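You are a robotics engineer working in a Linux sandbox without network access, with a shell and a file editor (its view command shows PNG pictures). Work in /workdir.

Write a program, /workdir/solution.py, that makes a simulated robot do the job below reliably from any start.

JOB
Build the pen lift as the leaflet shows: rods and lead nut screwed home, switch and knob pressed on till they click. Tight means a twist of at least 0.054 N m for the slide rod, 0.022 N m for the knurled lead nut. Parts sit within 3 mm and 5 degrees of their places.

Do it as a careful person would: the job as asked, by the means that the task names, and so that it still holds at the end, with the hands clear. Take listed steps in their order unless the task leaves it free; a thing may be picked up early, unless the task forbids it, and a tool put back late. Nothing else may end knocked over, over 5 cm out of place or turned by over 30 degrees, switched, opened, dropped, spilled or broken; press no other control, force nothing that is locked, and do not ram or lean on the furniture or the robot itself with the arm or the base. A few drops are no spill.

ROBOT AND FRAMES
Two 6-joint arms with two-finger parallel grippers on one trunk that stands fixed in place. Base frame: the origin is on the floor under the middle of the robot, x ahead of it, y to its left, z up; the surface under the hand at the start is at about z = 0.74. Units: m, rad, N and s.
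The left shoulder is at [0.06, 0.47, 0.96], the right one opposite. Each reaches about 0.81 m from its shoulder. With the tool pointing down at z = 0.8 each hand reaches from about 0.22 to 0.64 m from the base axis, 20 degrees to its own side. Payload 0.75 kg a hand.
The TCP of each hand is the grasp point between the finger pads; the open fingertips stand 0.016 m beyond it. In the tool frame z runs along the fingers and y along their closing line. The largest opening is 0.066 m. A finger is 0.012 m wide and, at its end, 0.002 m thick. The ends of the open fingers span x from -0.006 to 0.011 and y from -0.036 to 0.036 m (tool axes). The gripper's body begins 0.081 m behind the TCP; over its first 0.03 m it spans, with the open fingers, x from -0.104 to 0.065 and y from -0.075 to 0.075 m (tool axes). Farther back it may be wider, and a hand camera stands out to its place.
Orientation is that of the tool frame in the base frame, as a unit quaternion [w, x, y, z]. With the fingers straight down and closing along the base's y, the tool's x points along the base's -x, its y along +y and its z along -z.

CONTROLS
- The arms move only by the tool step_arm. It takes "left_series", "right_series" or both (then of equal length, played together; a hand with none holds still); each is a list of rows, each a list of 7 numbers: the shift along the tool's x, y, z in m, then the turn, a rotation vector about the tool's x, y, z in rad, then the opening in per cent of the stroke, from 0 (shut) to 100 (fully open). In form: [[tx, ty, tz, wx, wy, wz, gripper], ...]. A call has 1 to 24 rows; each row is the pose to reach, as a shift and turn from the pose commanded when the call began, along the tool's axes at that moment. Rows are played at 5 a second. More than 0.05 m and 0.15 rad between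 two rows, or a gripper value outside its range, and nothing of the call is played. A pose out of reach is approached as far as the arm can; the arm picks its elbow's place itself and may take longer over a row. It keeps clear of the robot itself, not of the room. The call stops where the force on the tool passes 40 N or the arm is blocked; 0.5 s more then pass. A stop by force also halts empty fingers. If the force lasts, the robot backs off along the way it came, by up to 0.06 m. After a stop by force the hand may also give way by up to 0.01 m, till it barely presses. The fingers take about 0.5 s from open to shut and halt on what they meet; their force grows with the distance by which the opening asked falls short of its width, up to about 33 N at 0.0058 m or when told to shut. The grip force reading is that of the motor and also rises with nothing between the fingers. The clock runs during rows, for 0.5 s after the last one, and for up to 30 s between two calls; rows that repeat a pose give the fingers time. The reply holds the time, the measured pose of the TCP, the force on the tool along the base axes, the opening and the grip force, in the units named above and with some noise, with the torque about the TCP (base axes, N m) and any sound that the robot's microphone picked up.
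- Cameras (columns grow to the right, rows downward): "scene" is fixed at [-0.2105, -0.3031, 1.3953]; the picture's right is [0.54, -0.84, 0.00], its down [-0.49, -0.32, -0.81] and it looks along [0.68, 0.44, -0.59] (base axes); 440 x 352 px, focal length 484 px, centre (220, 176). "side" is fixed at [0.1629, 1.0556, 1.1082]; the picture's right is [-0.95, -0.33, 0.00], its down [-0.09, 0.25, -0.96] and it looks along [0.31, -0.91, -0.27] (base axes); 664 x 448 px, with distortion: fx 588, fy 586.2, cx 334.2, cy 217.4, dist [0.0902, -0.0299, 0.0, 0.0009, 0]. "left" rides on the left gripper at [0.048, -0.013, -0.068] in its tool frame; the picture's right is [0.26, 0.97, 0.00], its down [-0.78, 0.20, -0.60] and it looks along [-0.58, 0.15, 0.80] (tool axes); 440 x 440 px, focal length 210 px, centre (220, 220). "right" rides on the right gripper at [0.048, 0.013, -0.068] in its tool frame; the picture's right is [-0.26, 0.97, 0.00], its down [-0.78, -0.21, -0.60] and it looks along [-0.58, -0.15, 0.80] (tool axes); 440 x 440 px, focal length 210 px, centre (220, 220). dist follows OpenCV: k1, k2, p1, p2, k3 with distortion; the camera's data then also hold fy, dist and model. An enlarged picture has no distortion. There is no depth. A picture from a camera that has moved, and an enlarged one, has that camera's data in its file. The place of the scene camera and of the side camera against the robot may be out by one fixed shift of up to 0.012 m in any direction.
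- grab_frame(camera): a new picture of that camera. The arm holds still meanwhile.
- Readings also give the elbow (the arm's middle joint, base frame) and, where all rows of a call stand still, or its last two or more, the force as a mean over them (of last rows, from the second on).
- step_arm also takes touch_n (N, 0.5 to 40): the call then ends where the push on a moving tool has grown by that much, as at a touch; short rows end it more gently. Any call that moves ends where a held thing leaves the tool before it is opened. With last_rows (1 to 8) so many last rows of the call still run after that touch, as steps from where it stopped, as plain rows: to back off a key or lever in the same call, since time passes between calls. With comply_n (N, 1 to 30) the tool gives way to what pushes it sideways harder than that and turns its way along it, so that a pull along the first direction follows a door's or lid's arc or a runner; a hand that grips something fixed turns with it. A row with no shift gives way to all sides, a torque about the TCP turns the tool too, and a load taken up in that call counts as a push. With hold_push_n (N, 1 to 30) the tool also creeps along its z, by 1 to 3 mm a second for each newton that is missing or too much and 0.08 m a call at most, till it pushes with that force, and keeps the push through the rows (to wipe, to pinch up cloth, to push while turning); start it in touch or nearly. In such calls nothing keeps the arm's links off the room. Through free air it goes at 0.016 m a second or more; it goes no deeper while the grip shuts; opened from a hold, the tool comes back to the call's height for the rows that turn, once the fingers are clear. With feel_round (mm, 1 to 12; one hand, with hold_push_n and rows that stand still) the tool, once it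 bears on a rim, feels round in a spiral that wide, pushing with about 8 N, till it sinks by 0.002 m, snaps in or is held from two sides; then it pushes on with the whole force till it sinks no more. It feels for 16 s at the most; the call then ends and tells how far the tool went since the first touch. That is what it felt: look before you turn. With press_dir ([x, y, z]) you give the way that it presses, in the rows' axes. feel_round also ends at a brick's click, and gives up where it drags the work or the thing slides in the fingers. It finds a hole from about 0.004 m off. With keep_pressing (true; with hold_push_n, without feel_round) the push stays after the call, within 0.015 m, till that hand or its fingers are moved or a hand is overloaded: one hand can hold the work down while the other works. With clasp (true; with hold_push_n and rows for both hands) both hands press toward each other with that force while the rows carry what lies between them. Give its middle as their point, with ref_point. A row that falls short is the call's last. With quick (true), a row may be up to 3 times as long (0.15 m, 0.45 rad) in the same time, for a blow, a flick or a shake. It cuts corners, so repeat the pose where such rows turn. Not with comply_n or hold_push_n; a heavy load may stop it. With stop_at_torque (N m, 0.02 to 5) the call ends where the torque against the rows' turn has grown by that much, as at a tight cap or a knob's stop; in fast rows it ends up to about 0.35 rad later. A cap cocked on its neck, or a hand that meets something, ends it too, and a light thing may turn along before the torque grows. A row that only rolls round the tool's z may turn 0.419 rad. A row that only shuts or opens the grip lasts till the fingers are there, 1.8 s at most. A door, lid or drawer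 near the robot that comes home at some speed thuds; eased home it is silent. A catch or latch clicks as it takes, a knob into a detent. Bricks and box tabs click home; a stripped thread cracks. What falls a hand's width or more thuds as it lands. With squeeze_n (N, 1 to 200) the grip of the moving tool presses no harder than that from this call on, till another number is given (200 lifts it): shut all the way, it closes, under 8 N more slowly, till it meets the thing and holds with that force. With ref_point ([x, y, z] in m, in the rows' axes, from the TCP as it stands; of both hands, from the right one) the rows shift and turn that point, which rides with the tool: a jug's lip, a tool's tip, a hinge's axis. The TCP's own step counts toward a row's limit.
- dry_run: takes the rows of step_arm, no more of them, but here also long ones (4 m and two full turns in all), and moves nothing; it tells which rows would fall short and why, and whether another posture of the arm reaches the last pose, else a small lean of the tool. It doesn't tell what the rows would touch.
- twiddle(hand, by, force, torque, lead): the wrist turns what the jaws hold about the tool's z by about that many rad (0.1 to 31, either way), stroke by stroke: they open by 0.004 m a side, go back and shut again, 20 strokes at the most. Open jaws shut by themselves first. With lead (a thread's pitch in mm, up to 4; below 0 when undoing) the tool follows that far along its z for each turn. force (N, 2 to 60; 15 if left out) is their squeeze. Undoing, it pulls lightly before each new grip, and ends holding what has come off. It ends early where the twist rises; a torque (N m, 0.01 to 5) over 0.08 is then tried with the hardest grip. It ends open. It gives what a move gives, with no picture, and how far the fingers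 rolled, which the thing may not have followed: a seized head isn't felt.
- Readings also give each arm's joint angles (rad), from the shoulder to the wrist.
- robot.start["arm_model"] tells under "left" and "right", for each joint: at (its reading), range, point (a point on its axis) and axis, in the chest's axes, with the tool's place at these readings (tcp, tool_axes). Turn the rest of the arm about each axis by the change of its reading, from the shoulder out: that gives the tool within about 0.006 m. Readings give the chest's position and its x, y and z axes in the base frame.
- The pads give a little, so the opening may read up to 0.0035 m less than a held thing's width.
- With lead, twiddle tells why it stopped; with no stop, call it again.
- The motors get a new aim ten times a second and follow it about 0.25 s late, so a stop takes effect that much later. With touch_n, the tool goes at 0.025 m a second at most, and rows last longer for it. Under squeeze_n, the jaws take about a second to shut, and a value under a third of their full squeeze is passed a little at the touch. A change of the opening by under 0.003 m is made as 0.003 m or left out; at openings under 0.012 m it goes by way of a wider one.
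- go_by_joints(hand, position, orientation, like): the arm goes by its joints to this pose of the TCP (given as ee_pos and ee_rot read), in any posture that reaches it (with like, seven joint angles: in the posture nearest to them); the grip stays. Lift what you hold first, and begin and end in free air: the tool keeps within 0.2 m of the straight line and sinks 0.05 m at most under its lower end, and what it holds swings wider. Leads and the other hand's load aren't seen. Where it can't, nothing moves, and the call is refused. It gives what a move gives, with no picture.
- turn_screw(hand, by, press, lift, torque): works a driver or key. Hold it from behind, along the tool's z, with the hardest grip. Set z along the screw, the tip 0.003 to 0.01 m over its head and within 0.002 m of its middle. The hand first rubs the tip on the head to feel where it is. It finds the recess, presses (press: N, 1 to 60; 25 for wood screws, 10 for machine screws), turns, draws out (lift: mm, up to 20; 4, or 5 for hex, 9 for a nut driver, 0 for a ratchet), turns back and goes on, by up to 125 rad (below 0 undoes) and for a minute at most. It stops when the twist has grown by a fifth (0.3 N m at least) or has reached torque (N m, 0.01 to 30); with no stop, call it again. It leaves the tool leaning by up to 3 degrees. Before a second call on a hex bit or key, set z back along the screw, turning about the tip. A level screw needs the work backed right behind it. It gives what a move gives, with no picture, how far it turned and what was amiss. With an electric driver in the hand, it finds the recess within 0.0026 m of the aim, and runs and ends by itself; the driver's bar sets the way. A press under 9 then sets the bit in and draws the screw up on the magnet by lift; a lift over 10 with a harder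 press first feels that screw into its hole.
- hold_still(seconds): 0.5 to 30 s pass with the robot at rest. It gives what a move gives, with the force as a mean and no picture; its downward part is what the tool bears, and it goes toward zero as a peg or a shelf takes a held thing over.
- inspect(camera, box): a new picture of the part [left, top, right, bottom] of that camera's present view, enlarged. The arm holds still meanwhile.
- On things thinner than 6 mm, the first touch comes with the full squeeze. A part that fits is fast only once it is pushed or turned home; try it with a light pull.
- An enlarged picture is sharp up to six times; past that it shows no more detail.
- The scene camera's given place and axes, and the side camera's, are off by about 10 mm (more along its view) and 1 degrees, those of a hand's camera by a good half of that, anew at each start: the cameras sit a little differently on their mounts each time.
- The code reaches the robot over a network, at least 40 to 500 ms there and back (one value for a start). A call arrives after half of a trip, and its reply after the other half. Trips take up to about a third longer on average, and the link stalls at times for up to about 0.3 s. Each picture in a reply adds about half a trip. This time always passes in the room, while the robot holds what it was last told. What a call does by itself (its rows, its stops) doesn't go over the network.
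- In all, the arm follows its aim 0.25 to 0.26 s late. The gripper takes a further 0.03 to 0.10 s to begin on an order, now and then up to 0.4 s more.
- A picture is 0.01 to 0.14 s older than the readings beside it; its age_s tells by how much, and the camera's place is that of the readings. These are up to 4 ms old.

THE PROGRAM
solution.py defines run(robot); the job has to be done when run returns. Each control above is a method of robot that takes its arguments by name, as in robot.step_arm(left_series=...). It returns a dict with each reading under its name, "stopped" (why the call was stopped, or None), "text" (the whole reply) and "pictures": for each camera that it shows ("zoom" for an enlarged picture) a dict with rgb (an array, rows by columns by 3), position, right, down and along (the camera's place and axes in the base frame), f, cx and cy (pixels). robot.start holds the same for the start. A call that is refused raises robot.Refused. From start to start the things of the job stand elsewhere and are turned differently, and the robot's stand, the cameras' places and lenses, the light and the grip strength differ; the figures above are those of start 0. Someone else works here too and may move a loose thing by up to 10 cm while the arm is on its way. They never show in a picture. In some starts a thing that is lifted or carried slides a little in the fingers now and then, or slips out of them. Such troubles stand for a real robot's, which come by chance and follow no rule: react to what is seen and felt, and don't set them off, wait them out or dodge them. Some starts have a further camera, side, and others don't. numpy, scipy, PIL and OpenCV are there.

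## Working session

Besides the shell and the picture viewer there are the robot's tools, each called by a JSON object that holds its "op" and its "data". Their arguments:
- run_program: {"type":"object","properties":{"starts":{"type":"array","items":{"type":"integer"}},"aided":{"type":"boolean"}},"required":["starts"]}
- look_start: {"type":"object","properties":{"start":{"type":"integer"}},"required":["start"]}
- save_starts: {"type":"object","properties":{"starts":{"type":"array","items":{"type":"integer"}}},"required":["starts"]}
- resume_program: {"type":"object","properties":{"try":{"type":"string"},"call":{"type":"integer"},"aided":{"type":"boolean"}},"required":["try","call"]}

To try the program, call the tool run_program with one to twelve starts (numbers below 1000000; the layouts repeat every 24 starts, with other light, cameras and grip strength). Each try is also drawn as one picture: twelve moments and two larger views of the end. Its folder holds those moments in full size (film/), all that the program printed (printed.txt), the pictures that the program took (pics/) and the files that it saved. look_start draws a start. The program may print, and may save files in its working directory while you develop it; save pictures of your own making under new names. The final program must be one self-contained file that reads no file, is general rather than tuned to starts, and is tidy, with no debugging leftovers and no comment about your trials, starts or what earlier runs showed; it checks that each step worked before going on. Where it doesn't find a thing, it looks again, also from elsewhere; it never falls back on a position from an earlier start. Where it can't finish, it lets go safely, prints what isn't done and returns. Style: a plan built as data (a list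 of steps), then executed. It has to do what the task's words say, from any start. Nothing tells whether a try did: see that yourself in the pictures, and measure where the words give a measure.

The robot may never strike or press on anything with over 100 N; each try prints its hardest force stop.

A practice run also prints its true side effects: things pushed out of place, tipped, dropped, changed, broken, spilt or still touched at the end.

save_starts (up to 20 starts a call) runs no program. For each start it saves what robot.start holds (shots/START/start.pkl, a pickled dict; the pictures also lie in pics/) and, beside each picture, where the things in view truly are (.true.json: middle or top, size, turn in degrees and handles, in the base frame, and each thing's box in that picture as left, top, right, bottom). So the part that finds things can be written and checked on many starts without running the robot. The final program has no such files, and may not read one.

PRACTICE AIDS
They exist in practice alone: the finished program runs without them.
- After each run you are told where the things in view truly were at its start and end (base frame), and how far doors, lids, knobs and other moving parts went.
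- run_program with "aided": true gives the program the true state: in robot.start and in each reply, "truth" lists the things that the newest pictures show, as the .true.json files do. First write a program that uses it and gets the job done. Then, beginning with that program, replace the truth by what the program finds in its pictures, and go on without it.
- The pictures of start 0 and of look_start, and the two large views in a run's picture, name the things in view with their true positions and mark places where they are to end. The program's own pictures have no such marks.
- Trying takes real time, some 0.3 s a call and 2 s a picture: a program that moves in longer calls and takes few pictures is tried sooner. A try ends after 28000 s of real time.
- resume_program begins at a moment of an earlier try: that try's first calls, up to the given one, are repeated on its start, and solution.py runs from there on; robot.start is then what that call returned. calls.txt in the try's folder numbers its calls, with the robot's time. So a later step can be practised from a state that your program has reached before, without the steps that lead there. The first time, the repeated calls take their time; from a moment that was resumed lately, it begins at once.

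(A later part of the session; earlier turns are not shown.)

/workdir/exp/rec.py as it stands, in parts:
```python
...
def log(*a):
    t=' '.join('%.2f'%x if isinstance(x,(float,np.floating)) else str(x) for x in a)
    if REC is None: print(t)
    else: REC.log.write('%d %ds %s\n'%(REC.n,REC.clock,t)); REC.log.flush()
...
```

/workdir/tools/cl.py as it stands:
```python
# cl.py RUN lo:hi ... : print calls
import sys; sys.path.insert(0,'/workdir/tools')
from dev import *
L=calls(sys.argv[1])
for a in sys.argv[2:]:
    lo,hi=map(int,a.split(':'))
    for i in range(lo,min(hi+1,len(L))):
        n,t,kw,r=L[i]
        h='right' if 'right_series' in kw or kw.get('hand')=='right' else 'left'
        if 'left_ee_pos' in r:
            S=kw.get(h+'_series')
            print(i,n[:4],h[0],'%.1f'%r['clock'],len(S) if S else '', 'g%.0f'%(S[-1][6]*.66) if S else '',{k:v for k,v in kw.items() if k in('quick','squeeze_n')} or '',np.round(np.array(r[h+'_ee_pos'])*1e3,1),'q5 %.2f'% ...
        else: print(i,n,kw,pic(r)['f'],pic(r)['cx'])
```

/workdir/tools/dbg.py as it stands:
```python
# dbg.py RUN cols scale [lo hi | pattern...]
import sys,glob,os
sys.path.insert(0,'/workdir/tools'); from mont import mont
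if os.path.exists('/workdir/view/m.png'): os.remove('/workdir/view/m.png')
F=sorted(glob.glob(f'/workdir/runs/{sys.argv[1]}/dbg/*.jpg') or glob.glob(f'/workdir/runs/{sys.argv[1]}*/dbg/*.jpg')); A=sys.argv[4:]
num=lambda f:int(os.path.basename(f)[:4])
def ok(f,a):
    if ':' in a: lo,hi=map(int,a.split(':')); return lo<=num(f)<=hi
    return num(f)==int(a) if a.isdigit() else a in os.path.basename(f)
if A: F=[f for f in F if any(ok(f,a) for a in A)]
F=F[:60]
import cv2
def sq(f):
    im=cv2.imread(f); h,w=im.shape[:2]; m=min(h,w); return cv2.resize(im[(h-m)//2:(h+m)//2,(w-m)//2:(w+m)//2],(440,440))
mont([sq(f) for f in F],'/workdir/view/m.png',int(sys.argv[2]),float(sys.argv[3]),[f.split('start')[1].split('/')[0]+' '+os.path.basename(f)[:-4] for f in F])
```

{"op": "run_program", "data": {"starts": [72,74,77,78,82,84]}}

```text
start 72: the program ran to its end; ended at 625 s after 333 calls; force stops 0; side effects: pl rod0 is still touched; picture: runs/028_start72/film.png
truly, at the start (base frame, m): pen lift base middle [0.507, 0.233, 0.755], turned -102.0 degrees; lead screw motor middle [0.67, 0.546, 0.817], turned -27.0 degrees; pen carriage middle [0.373, 0.44, 0.759], turned -90.0 degrees; stop sleeve middle [0.504, 0.496, 0.766], turned -147.0 degrees; linear bearing middle [0.298, -0.144, 0.754], turned -13.0 degrees; rubber bumper middle [0.47, 0.058, 0.754], turned -90.0 degrees; stop sleeve middle [0.443, 0.473, 0.766], turned -90.0 degrees; linear bearing middle [0.409, -0.076, 0.763], turned 63.0 degrees; rubber bumper middle [0.47, 0.0, 0.754], turned -90.0 degrees; top bridge middle [0.406, 0.055, 0.763], turned -153.0 degrees; red-sealed bearing middle [0.47, -0.056, 0.758], turned -90.0 degrees; plotter pen middle [0.447, 0.386, 0.803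], turned -90.0 degrees; copper pen weight middle [0.609, 0.165, 0.747], turned -172.0 degrees; slide rod middle [0.511, 0.453, 0.81], turned -90.0 degrees; slide rod middle [0.511, 0.388, 0.81], turned -90.0 degrees; knurled lead nut middle [0.272, -0.073, 0.748], turned 53.0 degrees
truly, at the end (base frame, m): pen lift base middle [0.506, 0.233, 0.755], turned -102.0 degrees; lead screw motor middle [0.516, 0.231, 0.831], turned -103.0 degrees; pen carriage middle [0.37, 0.446, 0.759], turned -88.0 degrees; stop sleeve middle [0.5, 0.506, 0.766], turned -146.0 degrees; linear bearing middle [0.298, -0.144, 0.754], turned -13.0 degrees; rubber bumper middle [0.47, 0.058, 0.754], turned -90.0 degrees; stop sleeve middle [0.439, 0.482, 0.766], turned -88.0 degrees; linear bearing middle [0.409, -0.076, 0.763], turned 63.0 degrees; rubber bumper middle [0.47, 0.0, 0.754], turned -90.0 degrees; top bridge middle [0.406, 0.055, 0.763], turned -153.0 degrees; red-sealed bearing middle [0.47, -0.056, 0.758], turned -90.0 degrees; plotter pen middle [0.446, 0.394, 0.803], turned -88.0 degrees; copper pen weight middle [0.392, 0.136, 0.747], turned -74.0 degrees; slide rod middle [0.3, 0.562, 0.983], turned -5.0 degrees; slide rod middle [0.505, 0.18, 0.824], turned 54.0 degrees; plunger switch middle [0.596, -0.072, 0.749], turned -66.0 degrees
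Step 2: the motor is in place.
Step 3: the slide rod is in place.
Trying again: the thread of the slide rod has not caught.
Trying again: the slide rod does not go in.
Trying again: the place for the slide rod is not to be seen.
Trying again: the place for the slide rod is not to be seen.
Trying again: the place for the slide rod is not to be seen.
Trying again: the place for the slide rod is not to be seen.
Trying again: the place for the slide rod is not to be seen.
Trying again: the place for the slide rod is not to be seen.
Trying again: the place for the slide rod is not to be seen.
Trying again: the place for the slide rod is not to be seen.
Trying again: the place for the slide rod is not to be seen.
Trying again: the place for the slide rod is not to be seen.
Trying again: the place for the slide rod is not to be seen.
Trying again: the place for the slide rod is not to be seen.
Stopping: the place for the slide rod is not to be seen. Not fitted: slide rod, stop sleeve, stop sleeve, carriage, linear bearing, linear bearing, lead nut, switch, bumper, bumper, bridge, red bearing, knob, pen, weight.
While clearing away: the place for the slide rod is not to be seen.

start 74: the program ran to its end; ended at 2094 s after 1102 calls; force stops 1, the hardest at 40 N; side effects: none; picture: runs/028_start74/film.png
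truly, at the start (base frame, m): pen lift base middle [0.529, 0.044, 0.755], turned -92.0 degrees; lead screw motor middle [0.463, 0.475, 0.817], turned 111.0 degrees; pen carriage middle [0.428, 0.281, 0.759], turned -95.0 degrees; stop sleeve middle [0.57, 0.312, 0.766], turned -82.0 degrees; linear bearing middle [0.32, -0.024, 0.754], turned -57.0 degrees; rubber bumper middle [0.59, -0.136, 0.754], turned 101.0 degrees; stop sleeve middle [0.502, 0.307, 0.766], turned -95.0 degrees; linear bearing middle [0.698, -0.215, 0.754], turned 129.0 degrees; rubber bumper middle [0.52, -0.15, 0.754], turned -90.0 degrees; top bridge middle [0.631, 0.04, 0.746], turned -90.0 degrees; red-sealed bearing middle [0.52, -0.206, 0.758], turned -90.0 degrees; plotter pen middle [0.498, 0.22, 0.803], turned -95.0 degrees; copper pen weight middle [0.393, -0.137, 0.756], turned -7.0 degrees; slide rod middle [0.567, 0.281, 0.81], turned -95.0 degrees; slide rod middle [0.562, 0.216, 0.81], turned -95.0 degrees; knurled lead nut middle [0.534, -0.345, 0.748], turned 151.0 degrees
truly, at the end (base frame, m): pen lift base middle [0.448, 0.089, 0.755], turned -80.0 degrees; lead screw motor middle [0.459, 0.091, 0.831], turned -80.0 degrees; pen carriage middle [0.438, 0.088, 0.814], turned -80.0 degrees; stop sleeve middle [0.45, 0.142, 0.787], turned 146.0 degrees; linear bearing middle [0.467, 0.04, 0.822], turned -25.0 degrees; rubber bumper middle [0.59, -0.136, 0.754], turned 101.0 degrees; stop sleeve middle [0.467, 0.04, 0.787], turned 66.0 degrees; linear bearing middle [0.449, 0.143, 0.822], turned -63.0 degrees; rubber bumper middle [0.52, -0.15, 0.754], turned -90.0 degrees; top bridge middle [0.631, 0.04, 0.746], turned -90.0 degrees; red-sealed bearing middle [0.52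, -0.206, 0.758], turned -90.0 degrees; plotter pen middle [0.497, 0.22, 0.803], turned -95.0 degrees; copper pen weight middle [0.393, -0.137, 0.756], turned -6.0 degrees; slide rod middle [0.467, 0.04, 0.824], turned 94.0 degrees; slide rod middle [0.449, 0.142, 0.824], turned -85.0 degrees; knurled lead nut middle [0.459, 0.091, 0.828], turned 53.0 degrees
Trying again: the left arm was stopped: stopped in row 4 (left hand): the force on the tool passed its limit at 40 N (the readings are from after the stop); the commanded pose is now the measured one.
Step 2: the motor is in place.
Step 3: the slide rod is in place.
Step 3: the slide rod is in place.
Step 4: the stop sleeve is in place.
Step 4: the stop sleeve is in place.
Step 5: the carriage is in place.
Step 6: the linear bearing is in place.
Step 6: the linear bearing is in place.
Step 7: the lead nut is in place.
Trying again: the switch is not in its place.
Trying again: there is no room to take the switch.
Trying again: there is no room to take the switch.
Trying again: there is no room to take the switch.
Trying again: there is no room to take the switch.
Trying again: there is no room to take the switch.
Trying again: there is no room to take the switch.
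Trying again: there is no room to take the switch.
Trying again: there is no room to take the switch.
Trying again: there is no room to take the switch.
Trying again: there is no room to take the switch.
Trying again: there is no room to take the switch.
Stopping: there is no room to take the switch. Not fitted: switch, bumper, bumper, bridge, red bearing, knob, pen, weight.

start 77: the program ran to its end; ended at 557 s after 281 calls; force stops 0; side effects: none; picture: runs/028_start77/film.png
truly, at the start (base frame, m): pen lift base middle [0.465, 0.105, 0.755], turned -95.0 degrees; lead screw motor middle [0.548, 0.148, 0.761], turned 95.0 degrees; pen carriage middle [0.379, 0.435, 0.759], turned 104.0 degrees; stop sleeve middle [0.629, 0.292, 0.757], turned 89.0 degrees; linear bearing middle [0.298, 0.12, 0.754], turned 76.0 degrees; rubber bumper middle [0.553, -0.166, 0.751], turned 157.0 degrees; stop sleeve middle [0.458, 0.375, 0.766], turned -90.0 degrees; linear bearing middle [0.48, -0.292, 0.754], turned 129.0 degrees; rubber bumper middle [0.462, -0.109, 0.754], turned -94.0 degrees; top bridge middle [0.43, -0.079, 0.764], turned 136.0 degrees; red-sealed bearing middle [0.458, -0.165, 0.758], turned -95.0 degrees; plotter pen middle [0.462, 0.288, 0.803], turned -90.0 degrees; copper pen weight middle [0.362, -0.241, 0.752], turned -3.0 degrees; slide rod middle [0.526, 0.355, 0.81], turned -90.0 degrees; slide rod middle [0.526, 0.29, 0.81], turned -90.0 degrees; knurled lead nut middle [0.559, 0.105, 0.748], turned -171.0 degrees
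truly, at the end (base frame, m): pen lift base middle [0.458, 0.112, 0.755], turned -95.0 degrees; lead screw motor middle [0.408, 0.654, 0.761], turned -152.0 degrees; pen carriage middle [0.379, 0.435, 0.759], turned 104.0 degrees; stop sleeve middle [0.629, 0.292, 0.757], turned 89.0 degrees; linear bearing middle [0.298, 0.12, 0.754], turned 76.0 degrees; rubber bumper middle [0.553, -0.166, 0.751], turned 157.0 degrees; stop sleeve middle [0.458, 0.375, 0.766], turned -90.0 degrees; linear bearing middle [0.48, -0.292, 0.754], turned 129.0 degrees; rubber bumper middle [0.462, -0.109, 0.754], turned -94.0 degrees; top bridge middle [0.303, 0.048, 0.746], turned 149.0 degrees; red-sealed bearing middle [0.458, -0.165, 0.758], turned -95.0 degrees; plotter pen middle [0.462, 0.288, 0.803], turned -90.0 degrees; copper pen weight middle [0.362, -0.241, 0.752], turned -3.0 degrees; slide rod middle [0.526, 0.355, 0.81], turned -90.0 degrees; slide rod middle [0.526, 0.29, 0.81], turned -90.0 degrees; knurled lead nut middle [0.559, 0.105, 0.748], turned -171.0 degrees
Trying again: the left arm was stopped: stopped in row 9 (left hand): the held thing left the tool; the commanded pose is now the measured one.
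Trying again: the left arm can't reach there.
Stopping: 460 is not a number from 0 to 440. Not fitted: motor, slide rod, slide rod, stop sleeve, stop sleeve, carriage, linear bearing, linear bearing, lead nut, switch, bumper, bumper, bridge, red bearing, knob, pen, weight.

start 78: the program ran to its end; ended at 1854 s after 948 calls; force stops 0; side effects: none; picture: runs/028_start78/film.png
truly, at the start (base frame, m): pen lift base middle [0.444, 0.182, 0.755], turned -92.0 degrees; lead screw motor middle [0.536, 0.533, 0.817], turned 151.0 degrees; pen carriage middle [0.302, 0.412, 0.759], turned -99.0 degrees; stop sleeve middle [0.62, 0.439, 0.757], turned -146.0 degrees; linear bearing middle [0.581, -0.152, 0.754], turned 133.0 degrees; rubber bumper middle [0.418, 0.065, 0.745], turned 99.0 degrees; stop sleeve middle [0.377, 0.433, 0.766], turned -99.0 degrees; linear bearing middle [0.499, 0.056, 0.754], turned -163.0 degrees; rubber bumper middle [0.42, -0.05, 0.754], turned -90.0 degrees; top bridge middle [0.404, -0.028, 0.764], turned 151.0 degrees; red-sealed bearing middle [0.42, -0.106, 0.758], turned -90.0 degrees; plotter pen middle [0.367, 0.346, 0.803], turned -99.0 degrees; copper pen weight middle [0.347, -0.26, 0.747], turned 163.0 degrees; slide rod middle [0.441, 0.402, 0.81], turned -99.0 degrees; slide rod middle [0.431, 0.338, 0.81], turned -99.0 degrees; knurled lead nut middle [0.299, -0.134, 0.757], turned -165.0 degrees
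truly, at the end (base frame, m): pen lift base middle [0.442, 0.182, 0.755], turned -91.0 degrees; lead screw motor middle [0.452, 0.182, 0.831], turned -92.0 degrees; pen carriage middle [0.431, 0.183, 0.814], turned -91.0 degrees; stop sleeve middle [0.451, 0.13, 0.787], turned -118.0 degrees; linear bearing middle [0.453, 0.234, 0.822], turned 13.0 degrees; rubber bumper middle [0.418, 0.065, 0.745], turned 99.0 degrees; stop sleeve middle [0.453, 0.234, 0.787], turned 20.0 degrees; linear bearing middle [0.451, 0.13, 0.822], turned -153.0 degrees; rubber bumper middle [0.42, -0.05, 0.754], turned -90.0 degrees; top bridge middle [0.404, -0.028, 0.764], turned 151.0 degrees; red-sealed bearing middle [0.42, -0.106, 0.758], turned -90.0 degrees; plotter pen middle [0.367, 0.346, 0.803], turned -99.0 degrees; copper pen weight middle [0.347, -0.26, 0.747], turned 163.0 degrees; slide rod middle [0.453, 0.234, 0.824], turned 98.0 degrees; slide rod middle [0.451, 0.13, 0.824], turned 101.0 degrees; knurled lead nut middle [0.225, -0.012, 0.748], turned -18.0 degrees
Step 2: the motor is in place.
Step 3: the slide rod is in place.
Step 3: the slide rod is in place.
Step 4: the stop sleeve is in place.
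Step 4: the stop sleeve is in place.
Step 5: the carriage is in place.
Step 6: the linear bearing is in place.
Step 6: the linear bearing is in place.
Trying again: the lead nut is not where it was.
Trying again: the lead nut is not between the fingers.
Trying again: the lead nut is not between the fingers.
Trying again: the lead nut is not between the fingers.
Trying again: the lead nut is not between the fingers.
Trying again: the lead nut is not between the fingers.
Trying again: the lead nut does not go in.
Trying again: the lead nut does not go in.
Trying again: the lead nut is not between the fingers.
Trying again: the lead nut is not between the fingers.
Trying again: the lead nut is not between the fingers.
Trying again: the lead nut is not where it was.
Stopping: the lead nut is not where it was. Not fitted: lead nut, switch, bumper, bumper, bridge, red bearing, knob, pen, weight.

start 82: the program ran to its end; ended at 1192 s after 656 calls; force stops 0; side effects: none; picture: runs/028_start82/film.png
truly, at the start (base frame, m): pen lift base middle [0.475, 0.223, 0.755], turned -86.0 degrees; lead screw motor middle [0.448, 0.612, 0.817], turned 70.0 degrees; pen carriage middle [0.379, 0.429, 0.759], turned -90.0 degrees; stop sleeve middle [0.572, 0.592, 0.757], turned 179.0 degrees; linear bearing middle [0.584, -0.117, 0.749], turned -90.0 degrees; rubber bumper middle [0.588, 0.219, 0.745], turned 60.0 degrees; stop sleeve middle [0.45, 0.462, 0.766], turned -90.0 degrees; linear bearing middle [0.523, -0.099, 0.763], turned -3.0 degrees; rubber bumper middle [0.47, 0.0, 0.754], turned -90.0 degrees; top bridge middle [0.382, 0.072, 0.76], turned 90.0 degrees; red-sealed bearing middle [0.47, -0.056, 0.758], turned -90.0 degrees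; plotter pen middle [0.453, 0.375, 0.803], turned -90.0 degrees; copper pen weight middle [0.353, -0.136, 0.754], turned -130.0 degrees; slide rod middle [0.518, 0.442, 0.81], turned -90.0 degrees; slide rod middle [0.517, 0.377, 0.81], turned -90.0 degrees; knurled lead nut middle [0.609, -0.167, 0.748], turned -13.0 degrees
truly, at the end (base frame, m): pen lift base middle [0.473, 0.222, 0.755], turned -88.0 degrees; lead screw motor middle [0.483, 0.222, 0.831], turned -88.0 degrees; pen carriage middle [0.379, 0.429, 0.759], turned -90.0 degrees; stop sleeve middle [0.572, 0.592, 0.757], turned 179.0 degrees; linear bearing middle [0.584, -0.117, 0.749], turned -90.0 degrees; rubber bumper middle [0.588, 0.219, 0.745], turned 60.0 degrees; stop sleeve middle [0.45, 0.462, 0.766], turned -90.0 degrees; linear bearing middle [0.523, -0.099, 0.763], turned -3.0 degrees; rubber bumper middle [0.47, 0.0, 0.754], turned -90.0 degrees; top bridge middle [0.382, 0.072, 0.76], turned 90.0 degrees; red-sealed bearing middle [0.47, -0.056, 0.758], turned -90.0 degrees; plotter pen middle [0.453, 0.375, 0.803], turned -90.0 degrees; copper pen weight middle [0.353, -0.136, 0.754], turned -130.0 degrees; slide rod middle [0.55, 0.301, 0.754], turned 67.0 degrees; slide rod middle [0.485, 0.171, 0.824], turned 115.0 degrees; knurled lead nut middle [0.609, -0.167, 0.748], turned -13.0 degrees
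Step 2: the motor is in place.
Step 3: the slide rod is in place.
Trying again: the slide rod is not between the fingers.
Trying again: the slide rod is not in its place.
Trying again: the slide rod is not where it was.
Trying again: the slide rod is not where it was.
Trying again: the slide rod is not where it was.
Trying again: the slide rod is not where it was.
Trying again: the slide rod is not where it was.
Trying again: the slide rod is not where it was.
Trying again: the slide rod is not where it was.
Trying again: the slide rod is not where it was.
Trying again: the slide rod is not where it was.
Trying again: the slide rod is not where it was.
Trying again: the slide rod is not where it was.
Trying again: the slide rod is not where it was.
Stopping: the slide rod is not where it was. Not fitted: slide rod, stop sleeve, stop sleeve, carriage, linear bearing, linear bearing, lead nut, switch, bumper, bumper, bridge, red bearing, knob, pen, weight.

start 84: the program ran to its end; ended at 1753 s after 935 calls; force stops 3, the hardest at 53 N; side effects: none; picture: runs/028_start84/film.png
truly, at the start (base frame, m): pen lift base middle [0.425, 0.288, 0.755], turned -80.0 degrees; lead screw motor middle [0.527, 0.678, 0.817], turned -156.0 degrees; pen carriage middle [0.337, 0.492, 0.759], turned -90.0 degrees; stop sleeve middle [0.592, 0.566, 0.757], turned 52.0 degrees; linear bearing middle [0.293, -0.04, 0.763], turned -115.0 degrees; rubber bumper middle [0.339, -0.136, 0.745], turned -109.0 degrees; stop sleeve middle [0.408, 0.525, 0.766], turned -90.0 degrees; linear bearing middle [0.535, -0.063, 0.749], turned 90.0 degrees; rubber bumper middle [0.42, 0.05, 0.754], turned -90.0 degrees; top bridge middle [0.494, 0.117, 0.76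], turned 47.0 degrees; red-sealed bearing middle [0.42, -0.006, 0.758], turned -90.0 degrees; plotter pen middle [0.412, 0.438, 0.803], turned -90.0 degrees; copper pen weight middle [0.583, -0.108, 0.747], turned 32.0 degrees; slide rod middle [0.476, 0.505, 0.81], turned -90.0 degrees; slide rod middle [0.476, 0.44, 0.81], turned -90.0 degrees; knurled lead nut middle [0.283, -0.084, 0.753], turned 97.0 degrees
truly, at the end (base frame, m): pen lift base middle [0.424, 0.288, 0.755], turned -80.0 degrees; lead screw motor middle [0.434, 0.29, 0.831], turned -80.0 degrees; pen carriage middle [0.413, 0.287, 0.814], turned -80.0 degrees; stop sleeve middle [0.444, 0.239, 0.787], turned 78.0 degrees; linear bearing middle [0.443, 0.239, 0.822], turned -101.0 degrees; rubber bumper middle [0.339, -0.136, 0.745], turned -109.0 degrees; stop sleeve middle [0.424, 0.341, 0.787], turned 106.0 degrees; linear bearing middle [0.229, -0.004, 0.749], turned -29.0 degrees; rubber bumper middle [0.421, 0.052, 0.754], turned -90.0 degrees; top bridge middle [0.496, 0.118, 0.76], turned 47.0 degrees; red-sealed bearing middle [0.421, -0.004, 0.758], turned -90.0 degrees; plotter pen middle [0.412, 0.438, 0.803], turned -90.0 degrees; copper pen weight middle [0.583, -0.108, 0.747], turned 32.0 degrees; slide rod middle [0.424, 0.341, 0.824], turned 124.0 degrees; slide rod middle [0.443, 0.239, 0.824], turned 101.0 degrees; knurled lead nut middle [0.273, -0.069, 0.751], turned 143.0 degrees
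Trying again: there is no room to take the bridge.
Trying again: there is no room to take the bridge.
Trying again: there is no room to take the bridge.
Trying again: there is no room to take the bridge.
Trying again: there is no room to take the bridge.
Trying again: the motor does not go in.
Trying again: the motor does not go in.
Step 2: the motor is in place.
Step 3: the slide rod is in place.
Step 3: the slide rod is in place.
Step 4: the stop sleeve is in place.
Step 4: the stop sleeve is in place.
Step 5: the carriage is in place.
Step 6: the linear bearing is in place.
Trying again: the linear bearing is not where it was.
Trying again: the linear bearing is not between the fingers.
Trying again: row 15 steps farther than a row can; nothing moved.
Trying again: the right arm was stopped: stopped in row 3 (right hand): the force on the tool passed its limit at 53 N (the readings are from after the stop); the commanded pose is now the measured one.
Trying again: the right arm was stopped: stopped in row 3 (right hand): the force on the tool passed its limit at 50 N (the readings are from after the stop) (hand on the robot's body); the commanded pose is now the measured one.
Trying again: the linear bearing is not between the fingers.
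Trying again: the linear bearing is not between the fingers.
Trying again: row 10 steps farther than a row can; nothing moved.
Trying again: row 3 steps farther than a row can; nothing moved.
Trying again: the right arm was stopped: stopped in row 3 (right hand): the force on the tool passed its limit at 50 N (the readings are from after the stop) (hand on the robot's body); the commanded pose is now the measured one.
Trying again: row 2 steps farther than a row can; nothing moved.
Trying again: row 2 steps farther than a row can; nothing moved.
Trying again: the linear bearing is not between the fingers.
Stopping: the linear bearing is not between the fingers. Not fitted: linear bearing, lead nut, switch, bumper, bumper, bridge, red bearing, knob, pen, weight.
```

```bash
cd /workdir; cat > tools/lg.sh <<'E'
#!/bin/bash
# lg.sh RUN lo hi [grep]
awk -v a=$2 -v b=$3 '$1>=a && $1<=b' /workdir/runs/$1*/log.txt | sed 's/  */ /g; s/\[ /[/g; s/ \]/]/g; s/Traceback (most recent call last)://; s/| line [0-9]*, in//g; s/<run_path>.//; s/ [0-9]*s / /; s/-0\.\([] ]\)/0\1/g; s/\([0-9]\)\.\([] ]\)/\1\2/g' | grep -E "${4:-.}" | cut -c1-${W:-190}
E
chmod +x tools/lg.sh; tools/lg.sh 028_start72 120 310
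```

```text
122 found motor 1.01; carriage 1.26; bridge 1.25; pen 0.85; slide rod 0.71; slide rod 0.70; bumper 1.26; stop sleeve 1.19; weight 1.18; lead nut 1.18; bumper 1.16; knob 1.15; stop sleeve 1.1
122 label [6.6 0 0 -7.4]
122 SAVED s at call 122 cpu 104 mem 318
122 == pick weight left cost 0.70 lean 20.00 tilt 0.00
125 hover weight sup 0.57 n 154 [0.1 0.4 0.4] [0.1 -0.4 0]
129 gripped [0.2 -0.2 0.9] 23.80 23.20
131 held weight sup 0.61 n 105 [-1 0.2 -0.2] [0.8 1.1 -0.1]
131 put down 3.27 [390 140 738.9]
133 held weight sup 0.53 n 108 [0 0 0.3] [0.8 -1.1 -0.1]
139 front sup 0.65 n 505 [0.7 -0.5 0] [0 0 0]
139 SAVED 0 at call 139 cpu 110 mem 318
139 == pick motor left cost 0.73 lean 20.00 tilt 0.00
142 hover motor sup 0.61 n 328 [-2.6 -1.4 -0.7] [-0.1 0 -0.1]
146 gripped [0.1 -0.5 0.6] 7.40 23.10
148 held motor sup 0.69 n 342 [-0.6 0.2 0] [0.2 -1.4 0.2]
150 held motor sup 0.69 n 339 [-1.7 0.1 -1.5] [0.3 3 -0.6]
151 whole sup 0.65 n 224 [-0.6 0.5 0.6] [0 0 0.1]
152 mouth motor sup 0.40 n 103 [-0.1 0.3 0] [0 0 -0.3]
153 over entry [0.1 0.4 0.9]
154 entered 7.40 [-0.7 0.7 -4.1]
155 down [1.1 -0.8 2.1]
160 front sup 0.66 n 419 [0 0.2 0.1] [0 0 0]
161 placed motor sup 0.65 n 349 [0.9 -0.5 0.7] [0.1 -0.3 -0.7]
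161 SAVED 1 at call 161 cpu 111 mem 318
161 == pick slide rod left cost 0.01 lean 0.00 tilt 0.00
164 hover slide rod sup 0.71 n 141 [0.1 1 0.6] [0.7 0.4 0]
167 gripped [0 0.4 -0.7] 9.00 23.10
169 held slide rod sup 0.67 n 138 [-0.9 0.1 0.1] [-0.4 -0.4 0]
172 held slide rod sup 0.57 n 137 [-1.8 0.1 0.8] [-0.1 -2.3 0]
173 mouth slide rod sup 0.45 n 52 [-0.6 0.7 0] [0 0 0]
176 over entry [-0.2 -0.6 0.1]
177 entered 6.50 [2.9 -2.2 0.9]
179 pulled 0.84 5.03 1.51
180 turned 0.84 [2 0.1 12] -0.03 0.05
182 drift slide rod sup 0.73 n 178 [-0.8 0.7 1.7] [-0.3 -0.1 0]
187 turned 1.77 [0.3 -0.7 4.9] 0.03 0.01
189 drift slide rod sup 0.71 n 178 [0 -0.1 1.7] [-0.3 -0.1 0]
193 turned 2.70 [0.1 -1 3.6] -0.01 0.03
195 drift slide rod sup 0.72 n 178 [-0.3 0 1.7] [-0.3 -0.1 0]
199 turned 3.63 [0.9 -1.1 3.1] 0.01 0.06
201 drift slide rod sup 0.72 n 178 [0 0.2 1.4] [-0.4 -0.2 0]
205 turned 4.55 [0 -0.5 2] 0.00 0.07
207 drift slide rod sup 0.73 n 178 [-0.1 -0.1 1.7] [-0.4 -0.1 0]
211 turned 5.48 [-0.2 -0.7 1.7] -0.02 0.05
213 drift slide rod sup 0.74 n 171 [-0.5 -0.4 1.6] [-0.3 -0.1 0]
217 turned 5.80 [1.9 -0.9 0.3] 0.03 0.05
220 turned 5.92 [1.5 -0.5 0.1] 0.04 0.07
223 turned 6.05 [1.6 -0.1 0.4] 0.06 0.00
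226 turned 6.17 [1.7 -0.3 1.7] 0.06 0.04
229 turned 6.30 [1.5 -0.9 2] 0.11 0.01
232 turned 6.42 [1.9 -0.5 2.6] 0.09 0.01
234 drift slide rod sup 0.74 n 178 [-0.7 0.2 1.7] [-0.3 -0.1 0]
239 turned 6.54 [0.5 0.2 0] 0.16 0.00
244 front sup 0.63 n 719 [-1.7 0.4 0.1] [0 0 -0.8]
245 placed slide rod sup 0.78 n 169 [-0.3 -0.5 0.6] [-0.1 -0.2 0]
245 SAVED 2 at call 245 cpu 114 mem 318
245 == pick slide rod left cost 0.01 lean 0.00 tilt 0.00
248 hover slide rod sup 0.77 n 141 [-0.1 0.7 0.6] [0.7 0.4 0]
252 gripped [-0.4 -0.6 0.5] 9.00 22.90
254 held slide rod sup 0.76 n 140 [-0.5 0.1 0.4] [-0.5 -0.4 0]
257 held slide rod sup 0.49 n 136 [-2.4 0.2 0.7] [-0.3 -3.7 -0.1]
258 mouth slide rod sup 0.48 n 52 [-0.2 -0.1 0] [0 0 0]
263 over entry [-0.1 0.2 -0.1]
264 entered 6.50 [1.7 -1.4 1.7]
266 pulled 0.87 8.22 3.82
266   attempt  fit_part  drive_home  screw | Trouble: the thread of the slide rod has not caught
268 put down 3.00 [511.1 388.9 747.9]
270 held slide rod sup 0.54 n 133 [1.4 0.1 -0.7] [0.1 -0.2 -0.1]
271 mouth slide rod sup 0.49 n 26 [0.2 0.9 0] [0 0 0]
274 over entry [0.3 -0.1 -0.7]
275 entered 35.40 [-0.4 -1.4 -3.1]
277 entered 25.40 [2.8 -0.7 2.9]
278 wiggled [-0.4 -0.9 2.7]
279 wiggled [-2 -1.9 -1.1]
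280 held slide rod sup 0.76 n 135 [0.7 -0.3 -0.4] [0.3 2 0.1]
280   attempt  recover  empty_hand  put_down  slide_in  enter | Trouble: the slide rod does not go in
281 put down 3.00 [511.3 454.4 747.9]
283 held slide rod sup 0.71 n 131 [0 0 -0.2] [-0.7 -2.9 0]
284 mouth slide rod sup 0.13 n 26 [-3.4 4.4 0] [0 0 0]
284   attempt  recover  empty_hand  put_down  line_up | Trouble: the place for the slide rod is not to be seen
285 put down 3.00 [511.1 388.9 747.9]
287 held slide rod sup 0.48 n 129 [-0.6 0.3 -0.2] [-0.6 -1.6 -0.1]
288 mouth slide rod sup 0.14 n 26 [0.3 7.1 0] [0 0 0]
288   attempt  recover  empty_hand  put_down  line_up | Trouble: the place for the slide rod is not to be seen
289 put down 3.00 [511.3 454.4 747.9]
291 held slide rod sup 0.48 n 128 [-0.4 0.1 0.4] [0.1 -0.1 0]
292 mouth slide rod sup 0.11 n 26 [-1.1 5 0] [0 0 0]
292   attempt  recover  empty_hand  put_down  line_up | Trouble: the place for the slide rod is not to be seen
293 put down 3.00 [511.3 454.4 747.9]
295 held slide rod sup 0.50 n 129 [-0.9 0.1 0.4] [0.1 -1 0]
296 mouth slide rod sup 0.11 n 26 [-0.6 5.9 0] [0 0 0]
296   attempt  recover  empty_hand  put_down  line_up | Trouble: the place for the slide rod is not to be seen
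297 put down 3.00 [511.3 454.4 747.9]
299 held slide rod sup 0.49 n 129 [0.4 -0.2 -0.1] [0.5 0.8 0.2]
300 mouth slide rod sup 0.15 n 26 [-1 5.3 0] [0 0 0]
300   attempt  recover  empty_hand  put_down  line_up | Trouble: the place for the slide rod is not to be seen
301 put down 3.00 [511.3 454.4 747.9]
303 held slide rod sup 0.54 n 132 [1.2 -0.1 -0.3] [0.3 1.9 0.1]
304 mouth slide rod sup 0.14 n 26 [-0.7 5.4 0] [0 0 0]
304   attempt  recover  empty_hand  put_down  line_up | Trouble: the place for the slide rod is not to be seen
305 put down 3.00 [511.3 454.4 747.9]
307 held slide rod sup 0.54 n 132 [0 0 0.1] [0 0 0]
308 mouth slide rod sup 0.16 n 26 [-1.7 5.3 0] [0 0 0]
308   attempt  recover  empty_hand  put_down  line_up | Trouble: the place for the slide rod is not to be seen
309 put down 3.00 [511.3 454.4 747.9]
```

```bash
cd /workdir; python3 tools/dbg.py 028_start72 5 0.55 262:305
```

```text
(no output)
```

View /workdir/view/m.png

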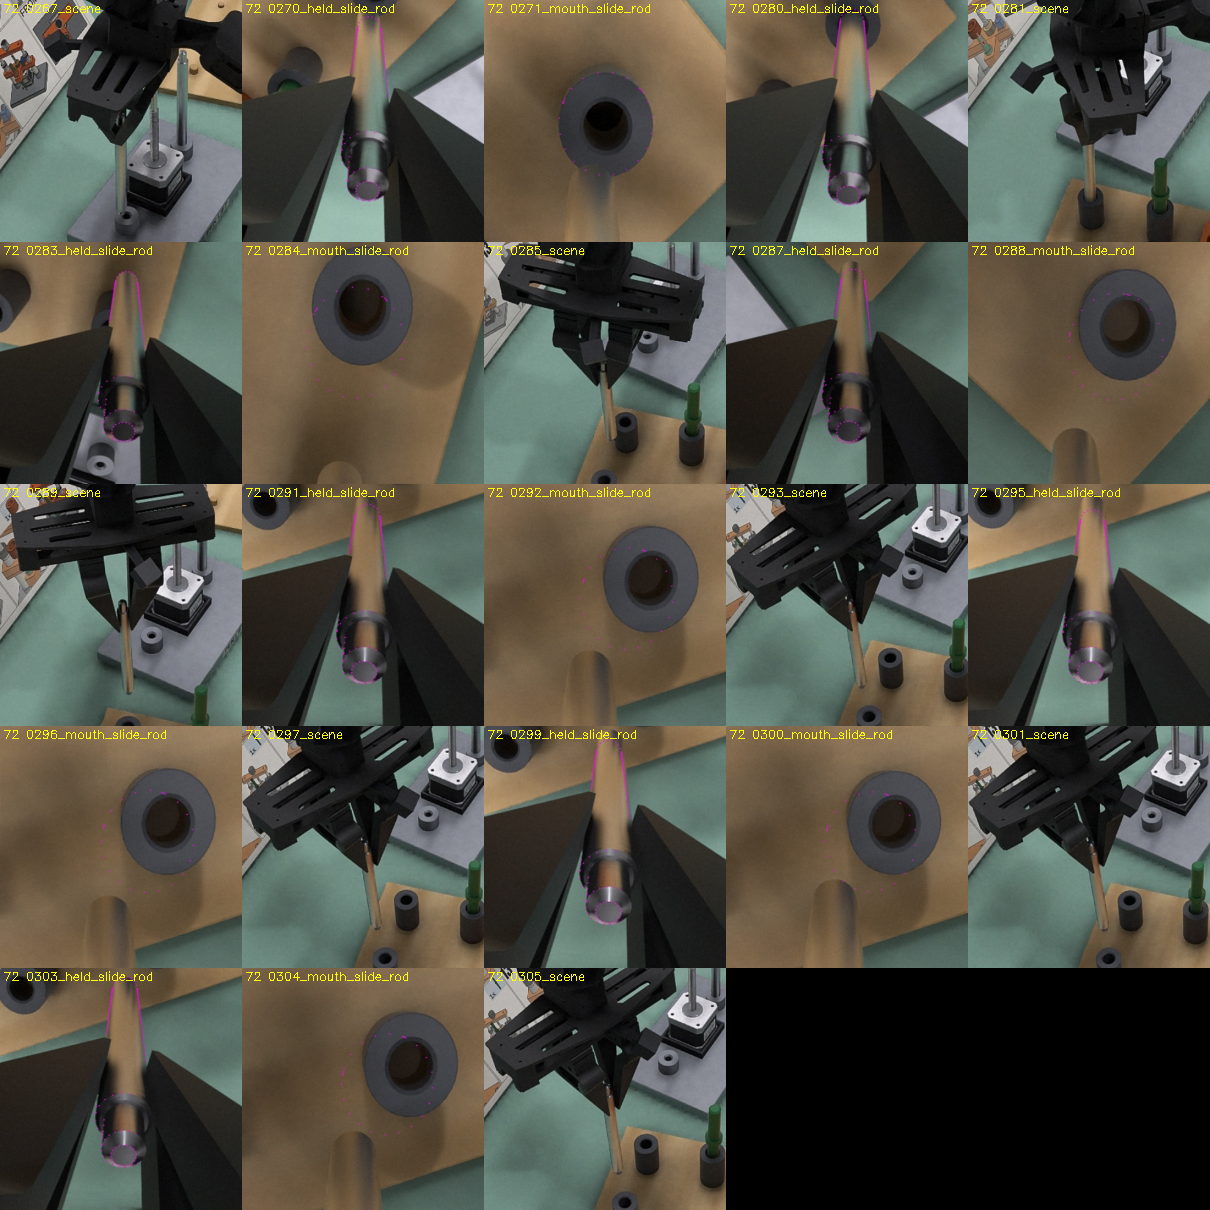

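```bash
cd /workdir; python3 tools/dbg.py 028_start72 3 0.9 169 172 173 254 257 258
```

```text
(no output)
```

View /workdir/view/m.png

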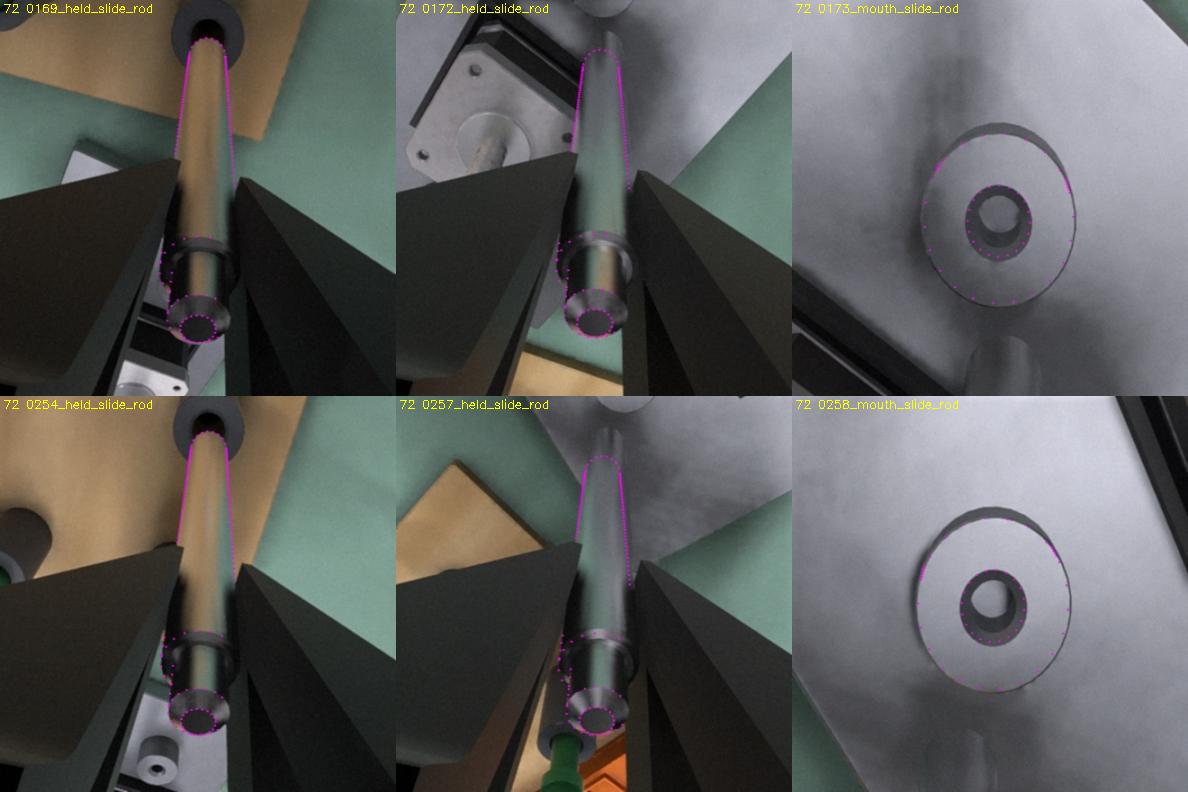

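```bash
cd /workdir; tools/lg.sh 028_start74 122 175; grep -n "pick switch" runs/028_start74/log.txt | head -3; tools/lg.sh 028_start74 600 900 | grep -A42 -m1 "pick switch"
```

```text
124 found motor 1.00; carriage 1.23; bridge 1.26; pen 0.84; slide rod 0.74; slide rod 0.70; bumper 1.22; weight 1.21; bumper 1.20; stop sleeve 1.15; lead nut 1.13; switch 1.17; stop sleeve 1
124 label [0 -9.4 -6.3 -9.7]
124 SAVED s at call 124 cpu 114 mem 318
124 == pick base left cost 1.34 lean 20.00 tilt 0.00
128 hover base sup 0.86 n 318 [-1 0.2 0.3] [-0.2 -0.2 -0.1]
132 gripped [-0.3 0 -1] 50.60 33.10
133 ** step_arm {'stopped': 'stopped in row 4 (left hand): the force on the tool passed its limit at 40 N (the readings are from after the stop); the commanded pose is now the measured one'}
133   attempt  prepare  glide  follow  play | Trouble: the left arm was stopped: stopped in row 4 (left hand): the force on the tool passed its limit at 40 N (the readings are from after the
141 front sup 0.63 n 514 [-0.7 0.7 0] [0 0 -0.1]
141 == pick base left cost 1.25 lean 20.00 tilt 0.00
145 hover base sup 0.86 n 325 [-0.7 0.2 0.4] [-0.1 -0.2 0]
151 gripped [-0.7 0.2 -1.2] 50.60 32.80
158 front sup 0.62 n 512 [9.8 2.5 0.3] [0 0 0.4]
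158 SAVED 0 at call 158 cpu 116 mem 318
158 == pick motor left cost 0.01 lean 0.00 tilt 0.00
161 hover motor sup 0.62 n 377 [-0.8 1.1 0.5] [0.1 -0.4 -0.1]
164 gripped [-0.1 -0.4 0.2] 7.40 32.70
166 held motor sup 0.64 n 295 [-0.6 0.2 -0.5] [0.2 0.9 -0.4]
169 held motor sup 0.75 n 282 [1.3 0.1 1.5] [0.3 -2.6 0.1]
170 whole sup 0.82 n 375 [0.4 0.2 -0.3] [0 0 -0.3]
171 mouth motor sup 0.55 n 120 [-0.2 -0.1 0] [0 0 0]
173 over entry [-0.4 -0.1 0.4]
174 entered 7.40 [-1.7 1 -6]
175 down [0.2 0.1 0.8]
224:631 1233s == pick switch right cost 0.52 lean 10.00 tilt 0.00
230:647 1270s == pick switch left cost 0.01 lean 0.00 tilt 0.00
631 == pick switch right cost 0.52 lean 10.00 tilt 0.00
634 hover switch sup 0.64 n 122 [-1.1 -0.1 -0.1] [-1.1 0.1 0]
638 gripped [0 0.3 0.2] 11.00 32.40
640 held switch sup 0.64 n 97 [0.1 0 -2] [0.5 0.7 0.1]
640 put down 4.55 [310 20 741.4]
644 held switch sup 0.55 n 103 [-1 -0.2 1.2] [0 -1.1 2.4]
647 == pick switch left cost 0.01 lean 0.00 tilt 0.00
651 hover switch sup 0.77 n 150 [0.3 2.1 0.4] [-0.8 -0.5 2.3]
654 gripped [0.7 0 -0.3] 18.70 32.90
656 held switch sup 0.76 n 91 [-1 0 1] [0.6 0 0.6]
658 held switch sup 0.68 n 91 [-0.1 0 0.2] [0 0 0]
659 whole sup 0.72 n 697 [0.4 0 0] [0 0 0.1]
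660 mouth switch sup 0.46 n 57 [0.1 0.7 0] [0 0 0.1]
666 over entry [19 20.5 -8.5]
668 entered 3.50 [-16.2 -19.8 4.6]
669 wiggled [-9 -5.2 -4.1]
671 press from -4.28
672 pressed 5.00 [-8.3 -5.1 -1.1] [-12.5, 2.1, 19.6]
673 pressed 8.00 [-8.1 -5.2 -1.3] [-3.0, -10.2, 24.0]
674 pressed 11.00 [-8.5 -4.7 -1.8] [-20.7, 9.3, 22.4]
675 pressed 12.00 [-10.7 -2.5 -16.5] [-1.7, -10.7, 20.8]
688 pressed 5.00 [-0.4 0.8 -0.5] [-21.5, 18.4, 15.2]
689 pressed 8.00 [-0.1 0.6 -0.7] [0.8, -6.1, 25.1]
690 pressed 11.00 [-0.4 0.8 -0.7] [-13.7, 8.1, 23.1]
691 pressed 14.00 [-6.3 2.9 -25] [4.0, -13.2, 14.0]
692 pressed 17.00 [-6.6 3.2 -26.1] [-14.6, 8.8, 12.5]
693 pressed 20.00 [-6.8 3.1 -28.1] [-11.1, 3.4, 14.6]
694 pressed 23.00 [-6.8 3.1 -28.5] [1.1, -8.4, 19.6]
695 pressed 26.00 [-7.3 2.9 -29.5] [-12.7, 6.5, 19.4]
696 pressed 27.00 [-7.3 2.8 -30] [6.8, -15.4, 24.2]
701 front sup 0.39 n 1328 [16.7 3.5 -0.2] [0 0 6.7]
702 placed switch sup 0.29 n 149 [0.2 0.9 1.6] [-0.5 -0.1 2.7]
703 placed switch sup 0.26 n 149 [0.4 0.8 1.4] [-0.2 -0.1 2.9]
705 front sup 0.66 n 1217 [3.9 -0.1 0.1] [0 0 4.3]
706 placed switch sup 0.17 n 150 [-0.1 -0.9 0.8] [-0.6 0.1 2.7]
707 placed switch sup 0.20 n 119 [0.4 -0.8 -2.2] [0.1 0.1 1.3]
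709 front sup 0.61 n 1127 [-0.4 0 -0.3] [0 0 0]
710 placed switch sup 0.18 n 150 [-0.5 -0.3 2.4] [0.5 0 -0.4]
711 placed switch sup 0.21 n 150 [-0.5 -0.2 2.6] [0.7 0 0]
711   attempt  fit_part  check_fit | Trouble: the switch is not in its place
742 found switch 1.00;
750 found switch 1.17;
750   attempt  fit_part  choose | Trouble: there is no room to take the switch
```

```bash
cd /workdir; python3 tools/cl.py 028_start74 131:134 150:153 657:669; python3 tools/dbg.py 028_start74 4 0.7 658 659 660 705
```

```text
131 step l 221.1 5 g66  [530.3  45.1 769.2] q5 -2.28 w 65.9 0.1 [6.0, -6.6, 5.7] 0.03 
132 step l 222.6 3 g0  [530.6  44.8 769. ] q5 -2.28 w 50.6 33.1 [11.3, -12.8, 8.7] -0.05 
133 step l 223.9 24 g0  [528.7  45.8 769.5] q5 -2.27 w 50.8 33.3 [-21.4, 23.0, -1.5] -0.37 stopped in row 4 (left hand): the force on the tool passed i
134 inspect {'camera': 'scene', 'box': [221, 130, 300, 209]} 1827.9 39.5
150 step l 255.3 4 g66  [529.4  46.  769.5] q5 -2.27 w 65.5 0.0 [22.9, -23.2, -5.1] 0.04 
151 step l 256.8 3 g0  [528.7  46.3 769.9] q5 -2.27 w 50.6 32.8 [-6.6, 8.3, -2.5] -0.15 
152 step l 262.2 24 g0  [453.2  79.7 770.7] q5 -2.06 w 50.8 33.5 [22.3, -18.5, -5.0] 0.14 
153 step l 264.6 9 g0  [427.9  88.5 771.1] q5 -1.98 w 50.8 32.8 [20.1, -16.4, -5.8] 0.07 
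657 step l 1294.5 10 g0  [399.1  39.2 860. ] q5 -0.70 w 18.7 32.9 [-10.5, 13.7, 0.1] 0.02 
658 inspect {'camera': 'left', 'box': [181, 162, 255, 236]} 1249.3 231.9
659 inspect {'camera': 'left', 'box': [138, 0, 440, 302]} 306.1 119.5
660 inspect {'camera': 'left', 'box': [253, 126, 327, 200]} 1249.3 -196.2
661 step l 1297.3 7 g0  [416.7  40.9 860.4] q5 -0.79 w 18.7 33.7 [-26.2, 10.0, 6.6] -0.2 
662 step l 1299.2 6 g0  [417.5  40.8 860.2] q5 -0.79 w 18.7 33.2 [-10.4, -8.0, 14.6] -0.17 
663 step l 1301.0 6 g0  [416.6  40.9 859.8] q5 -0.79 w 18.7 32.7 [-18.3, -0.6, 13.2] -0.12 
664 step l 1302.9 6 g0  [417.6  40.6 860. ] q5 -0.79 w 18.7 33.1 [-20.4, 2.3, 13.5] -0.2 
665 step l 1304.7 6 g0  [417.8  40.7 859.8] q5 -0.79 w 18.7 33.4 [-11.4, -10.2, 19.4] -0.26 
666 step l 1306.5 6 g0  [417.9  40.8 859.7] q5 -0.79 w 18.7 33.3 [-13.0, -10.4, 18.5] -0.24 
667 step l 1308.8 8 g0  [418.3  41.1 859.4] q5 -0.79 w 18.7 32.6 [-20.3, -2.8, 17.8] -0.25 
668 step l 1313.7 21 g0  [420.5  41.5 850.7] q5 -0.80 w 18.7 33.3 [-20.1, -3.0, 14.1] -0.39 
669 step l 1318.9 23 g0  [428.   55.4 841.9] q5 -0.79 w 18.7 33.1 [12.8, -26.3, -2.4] -0.35 
```

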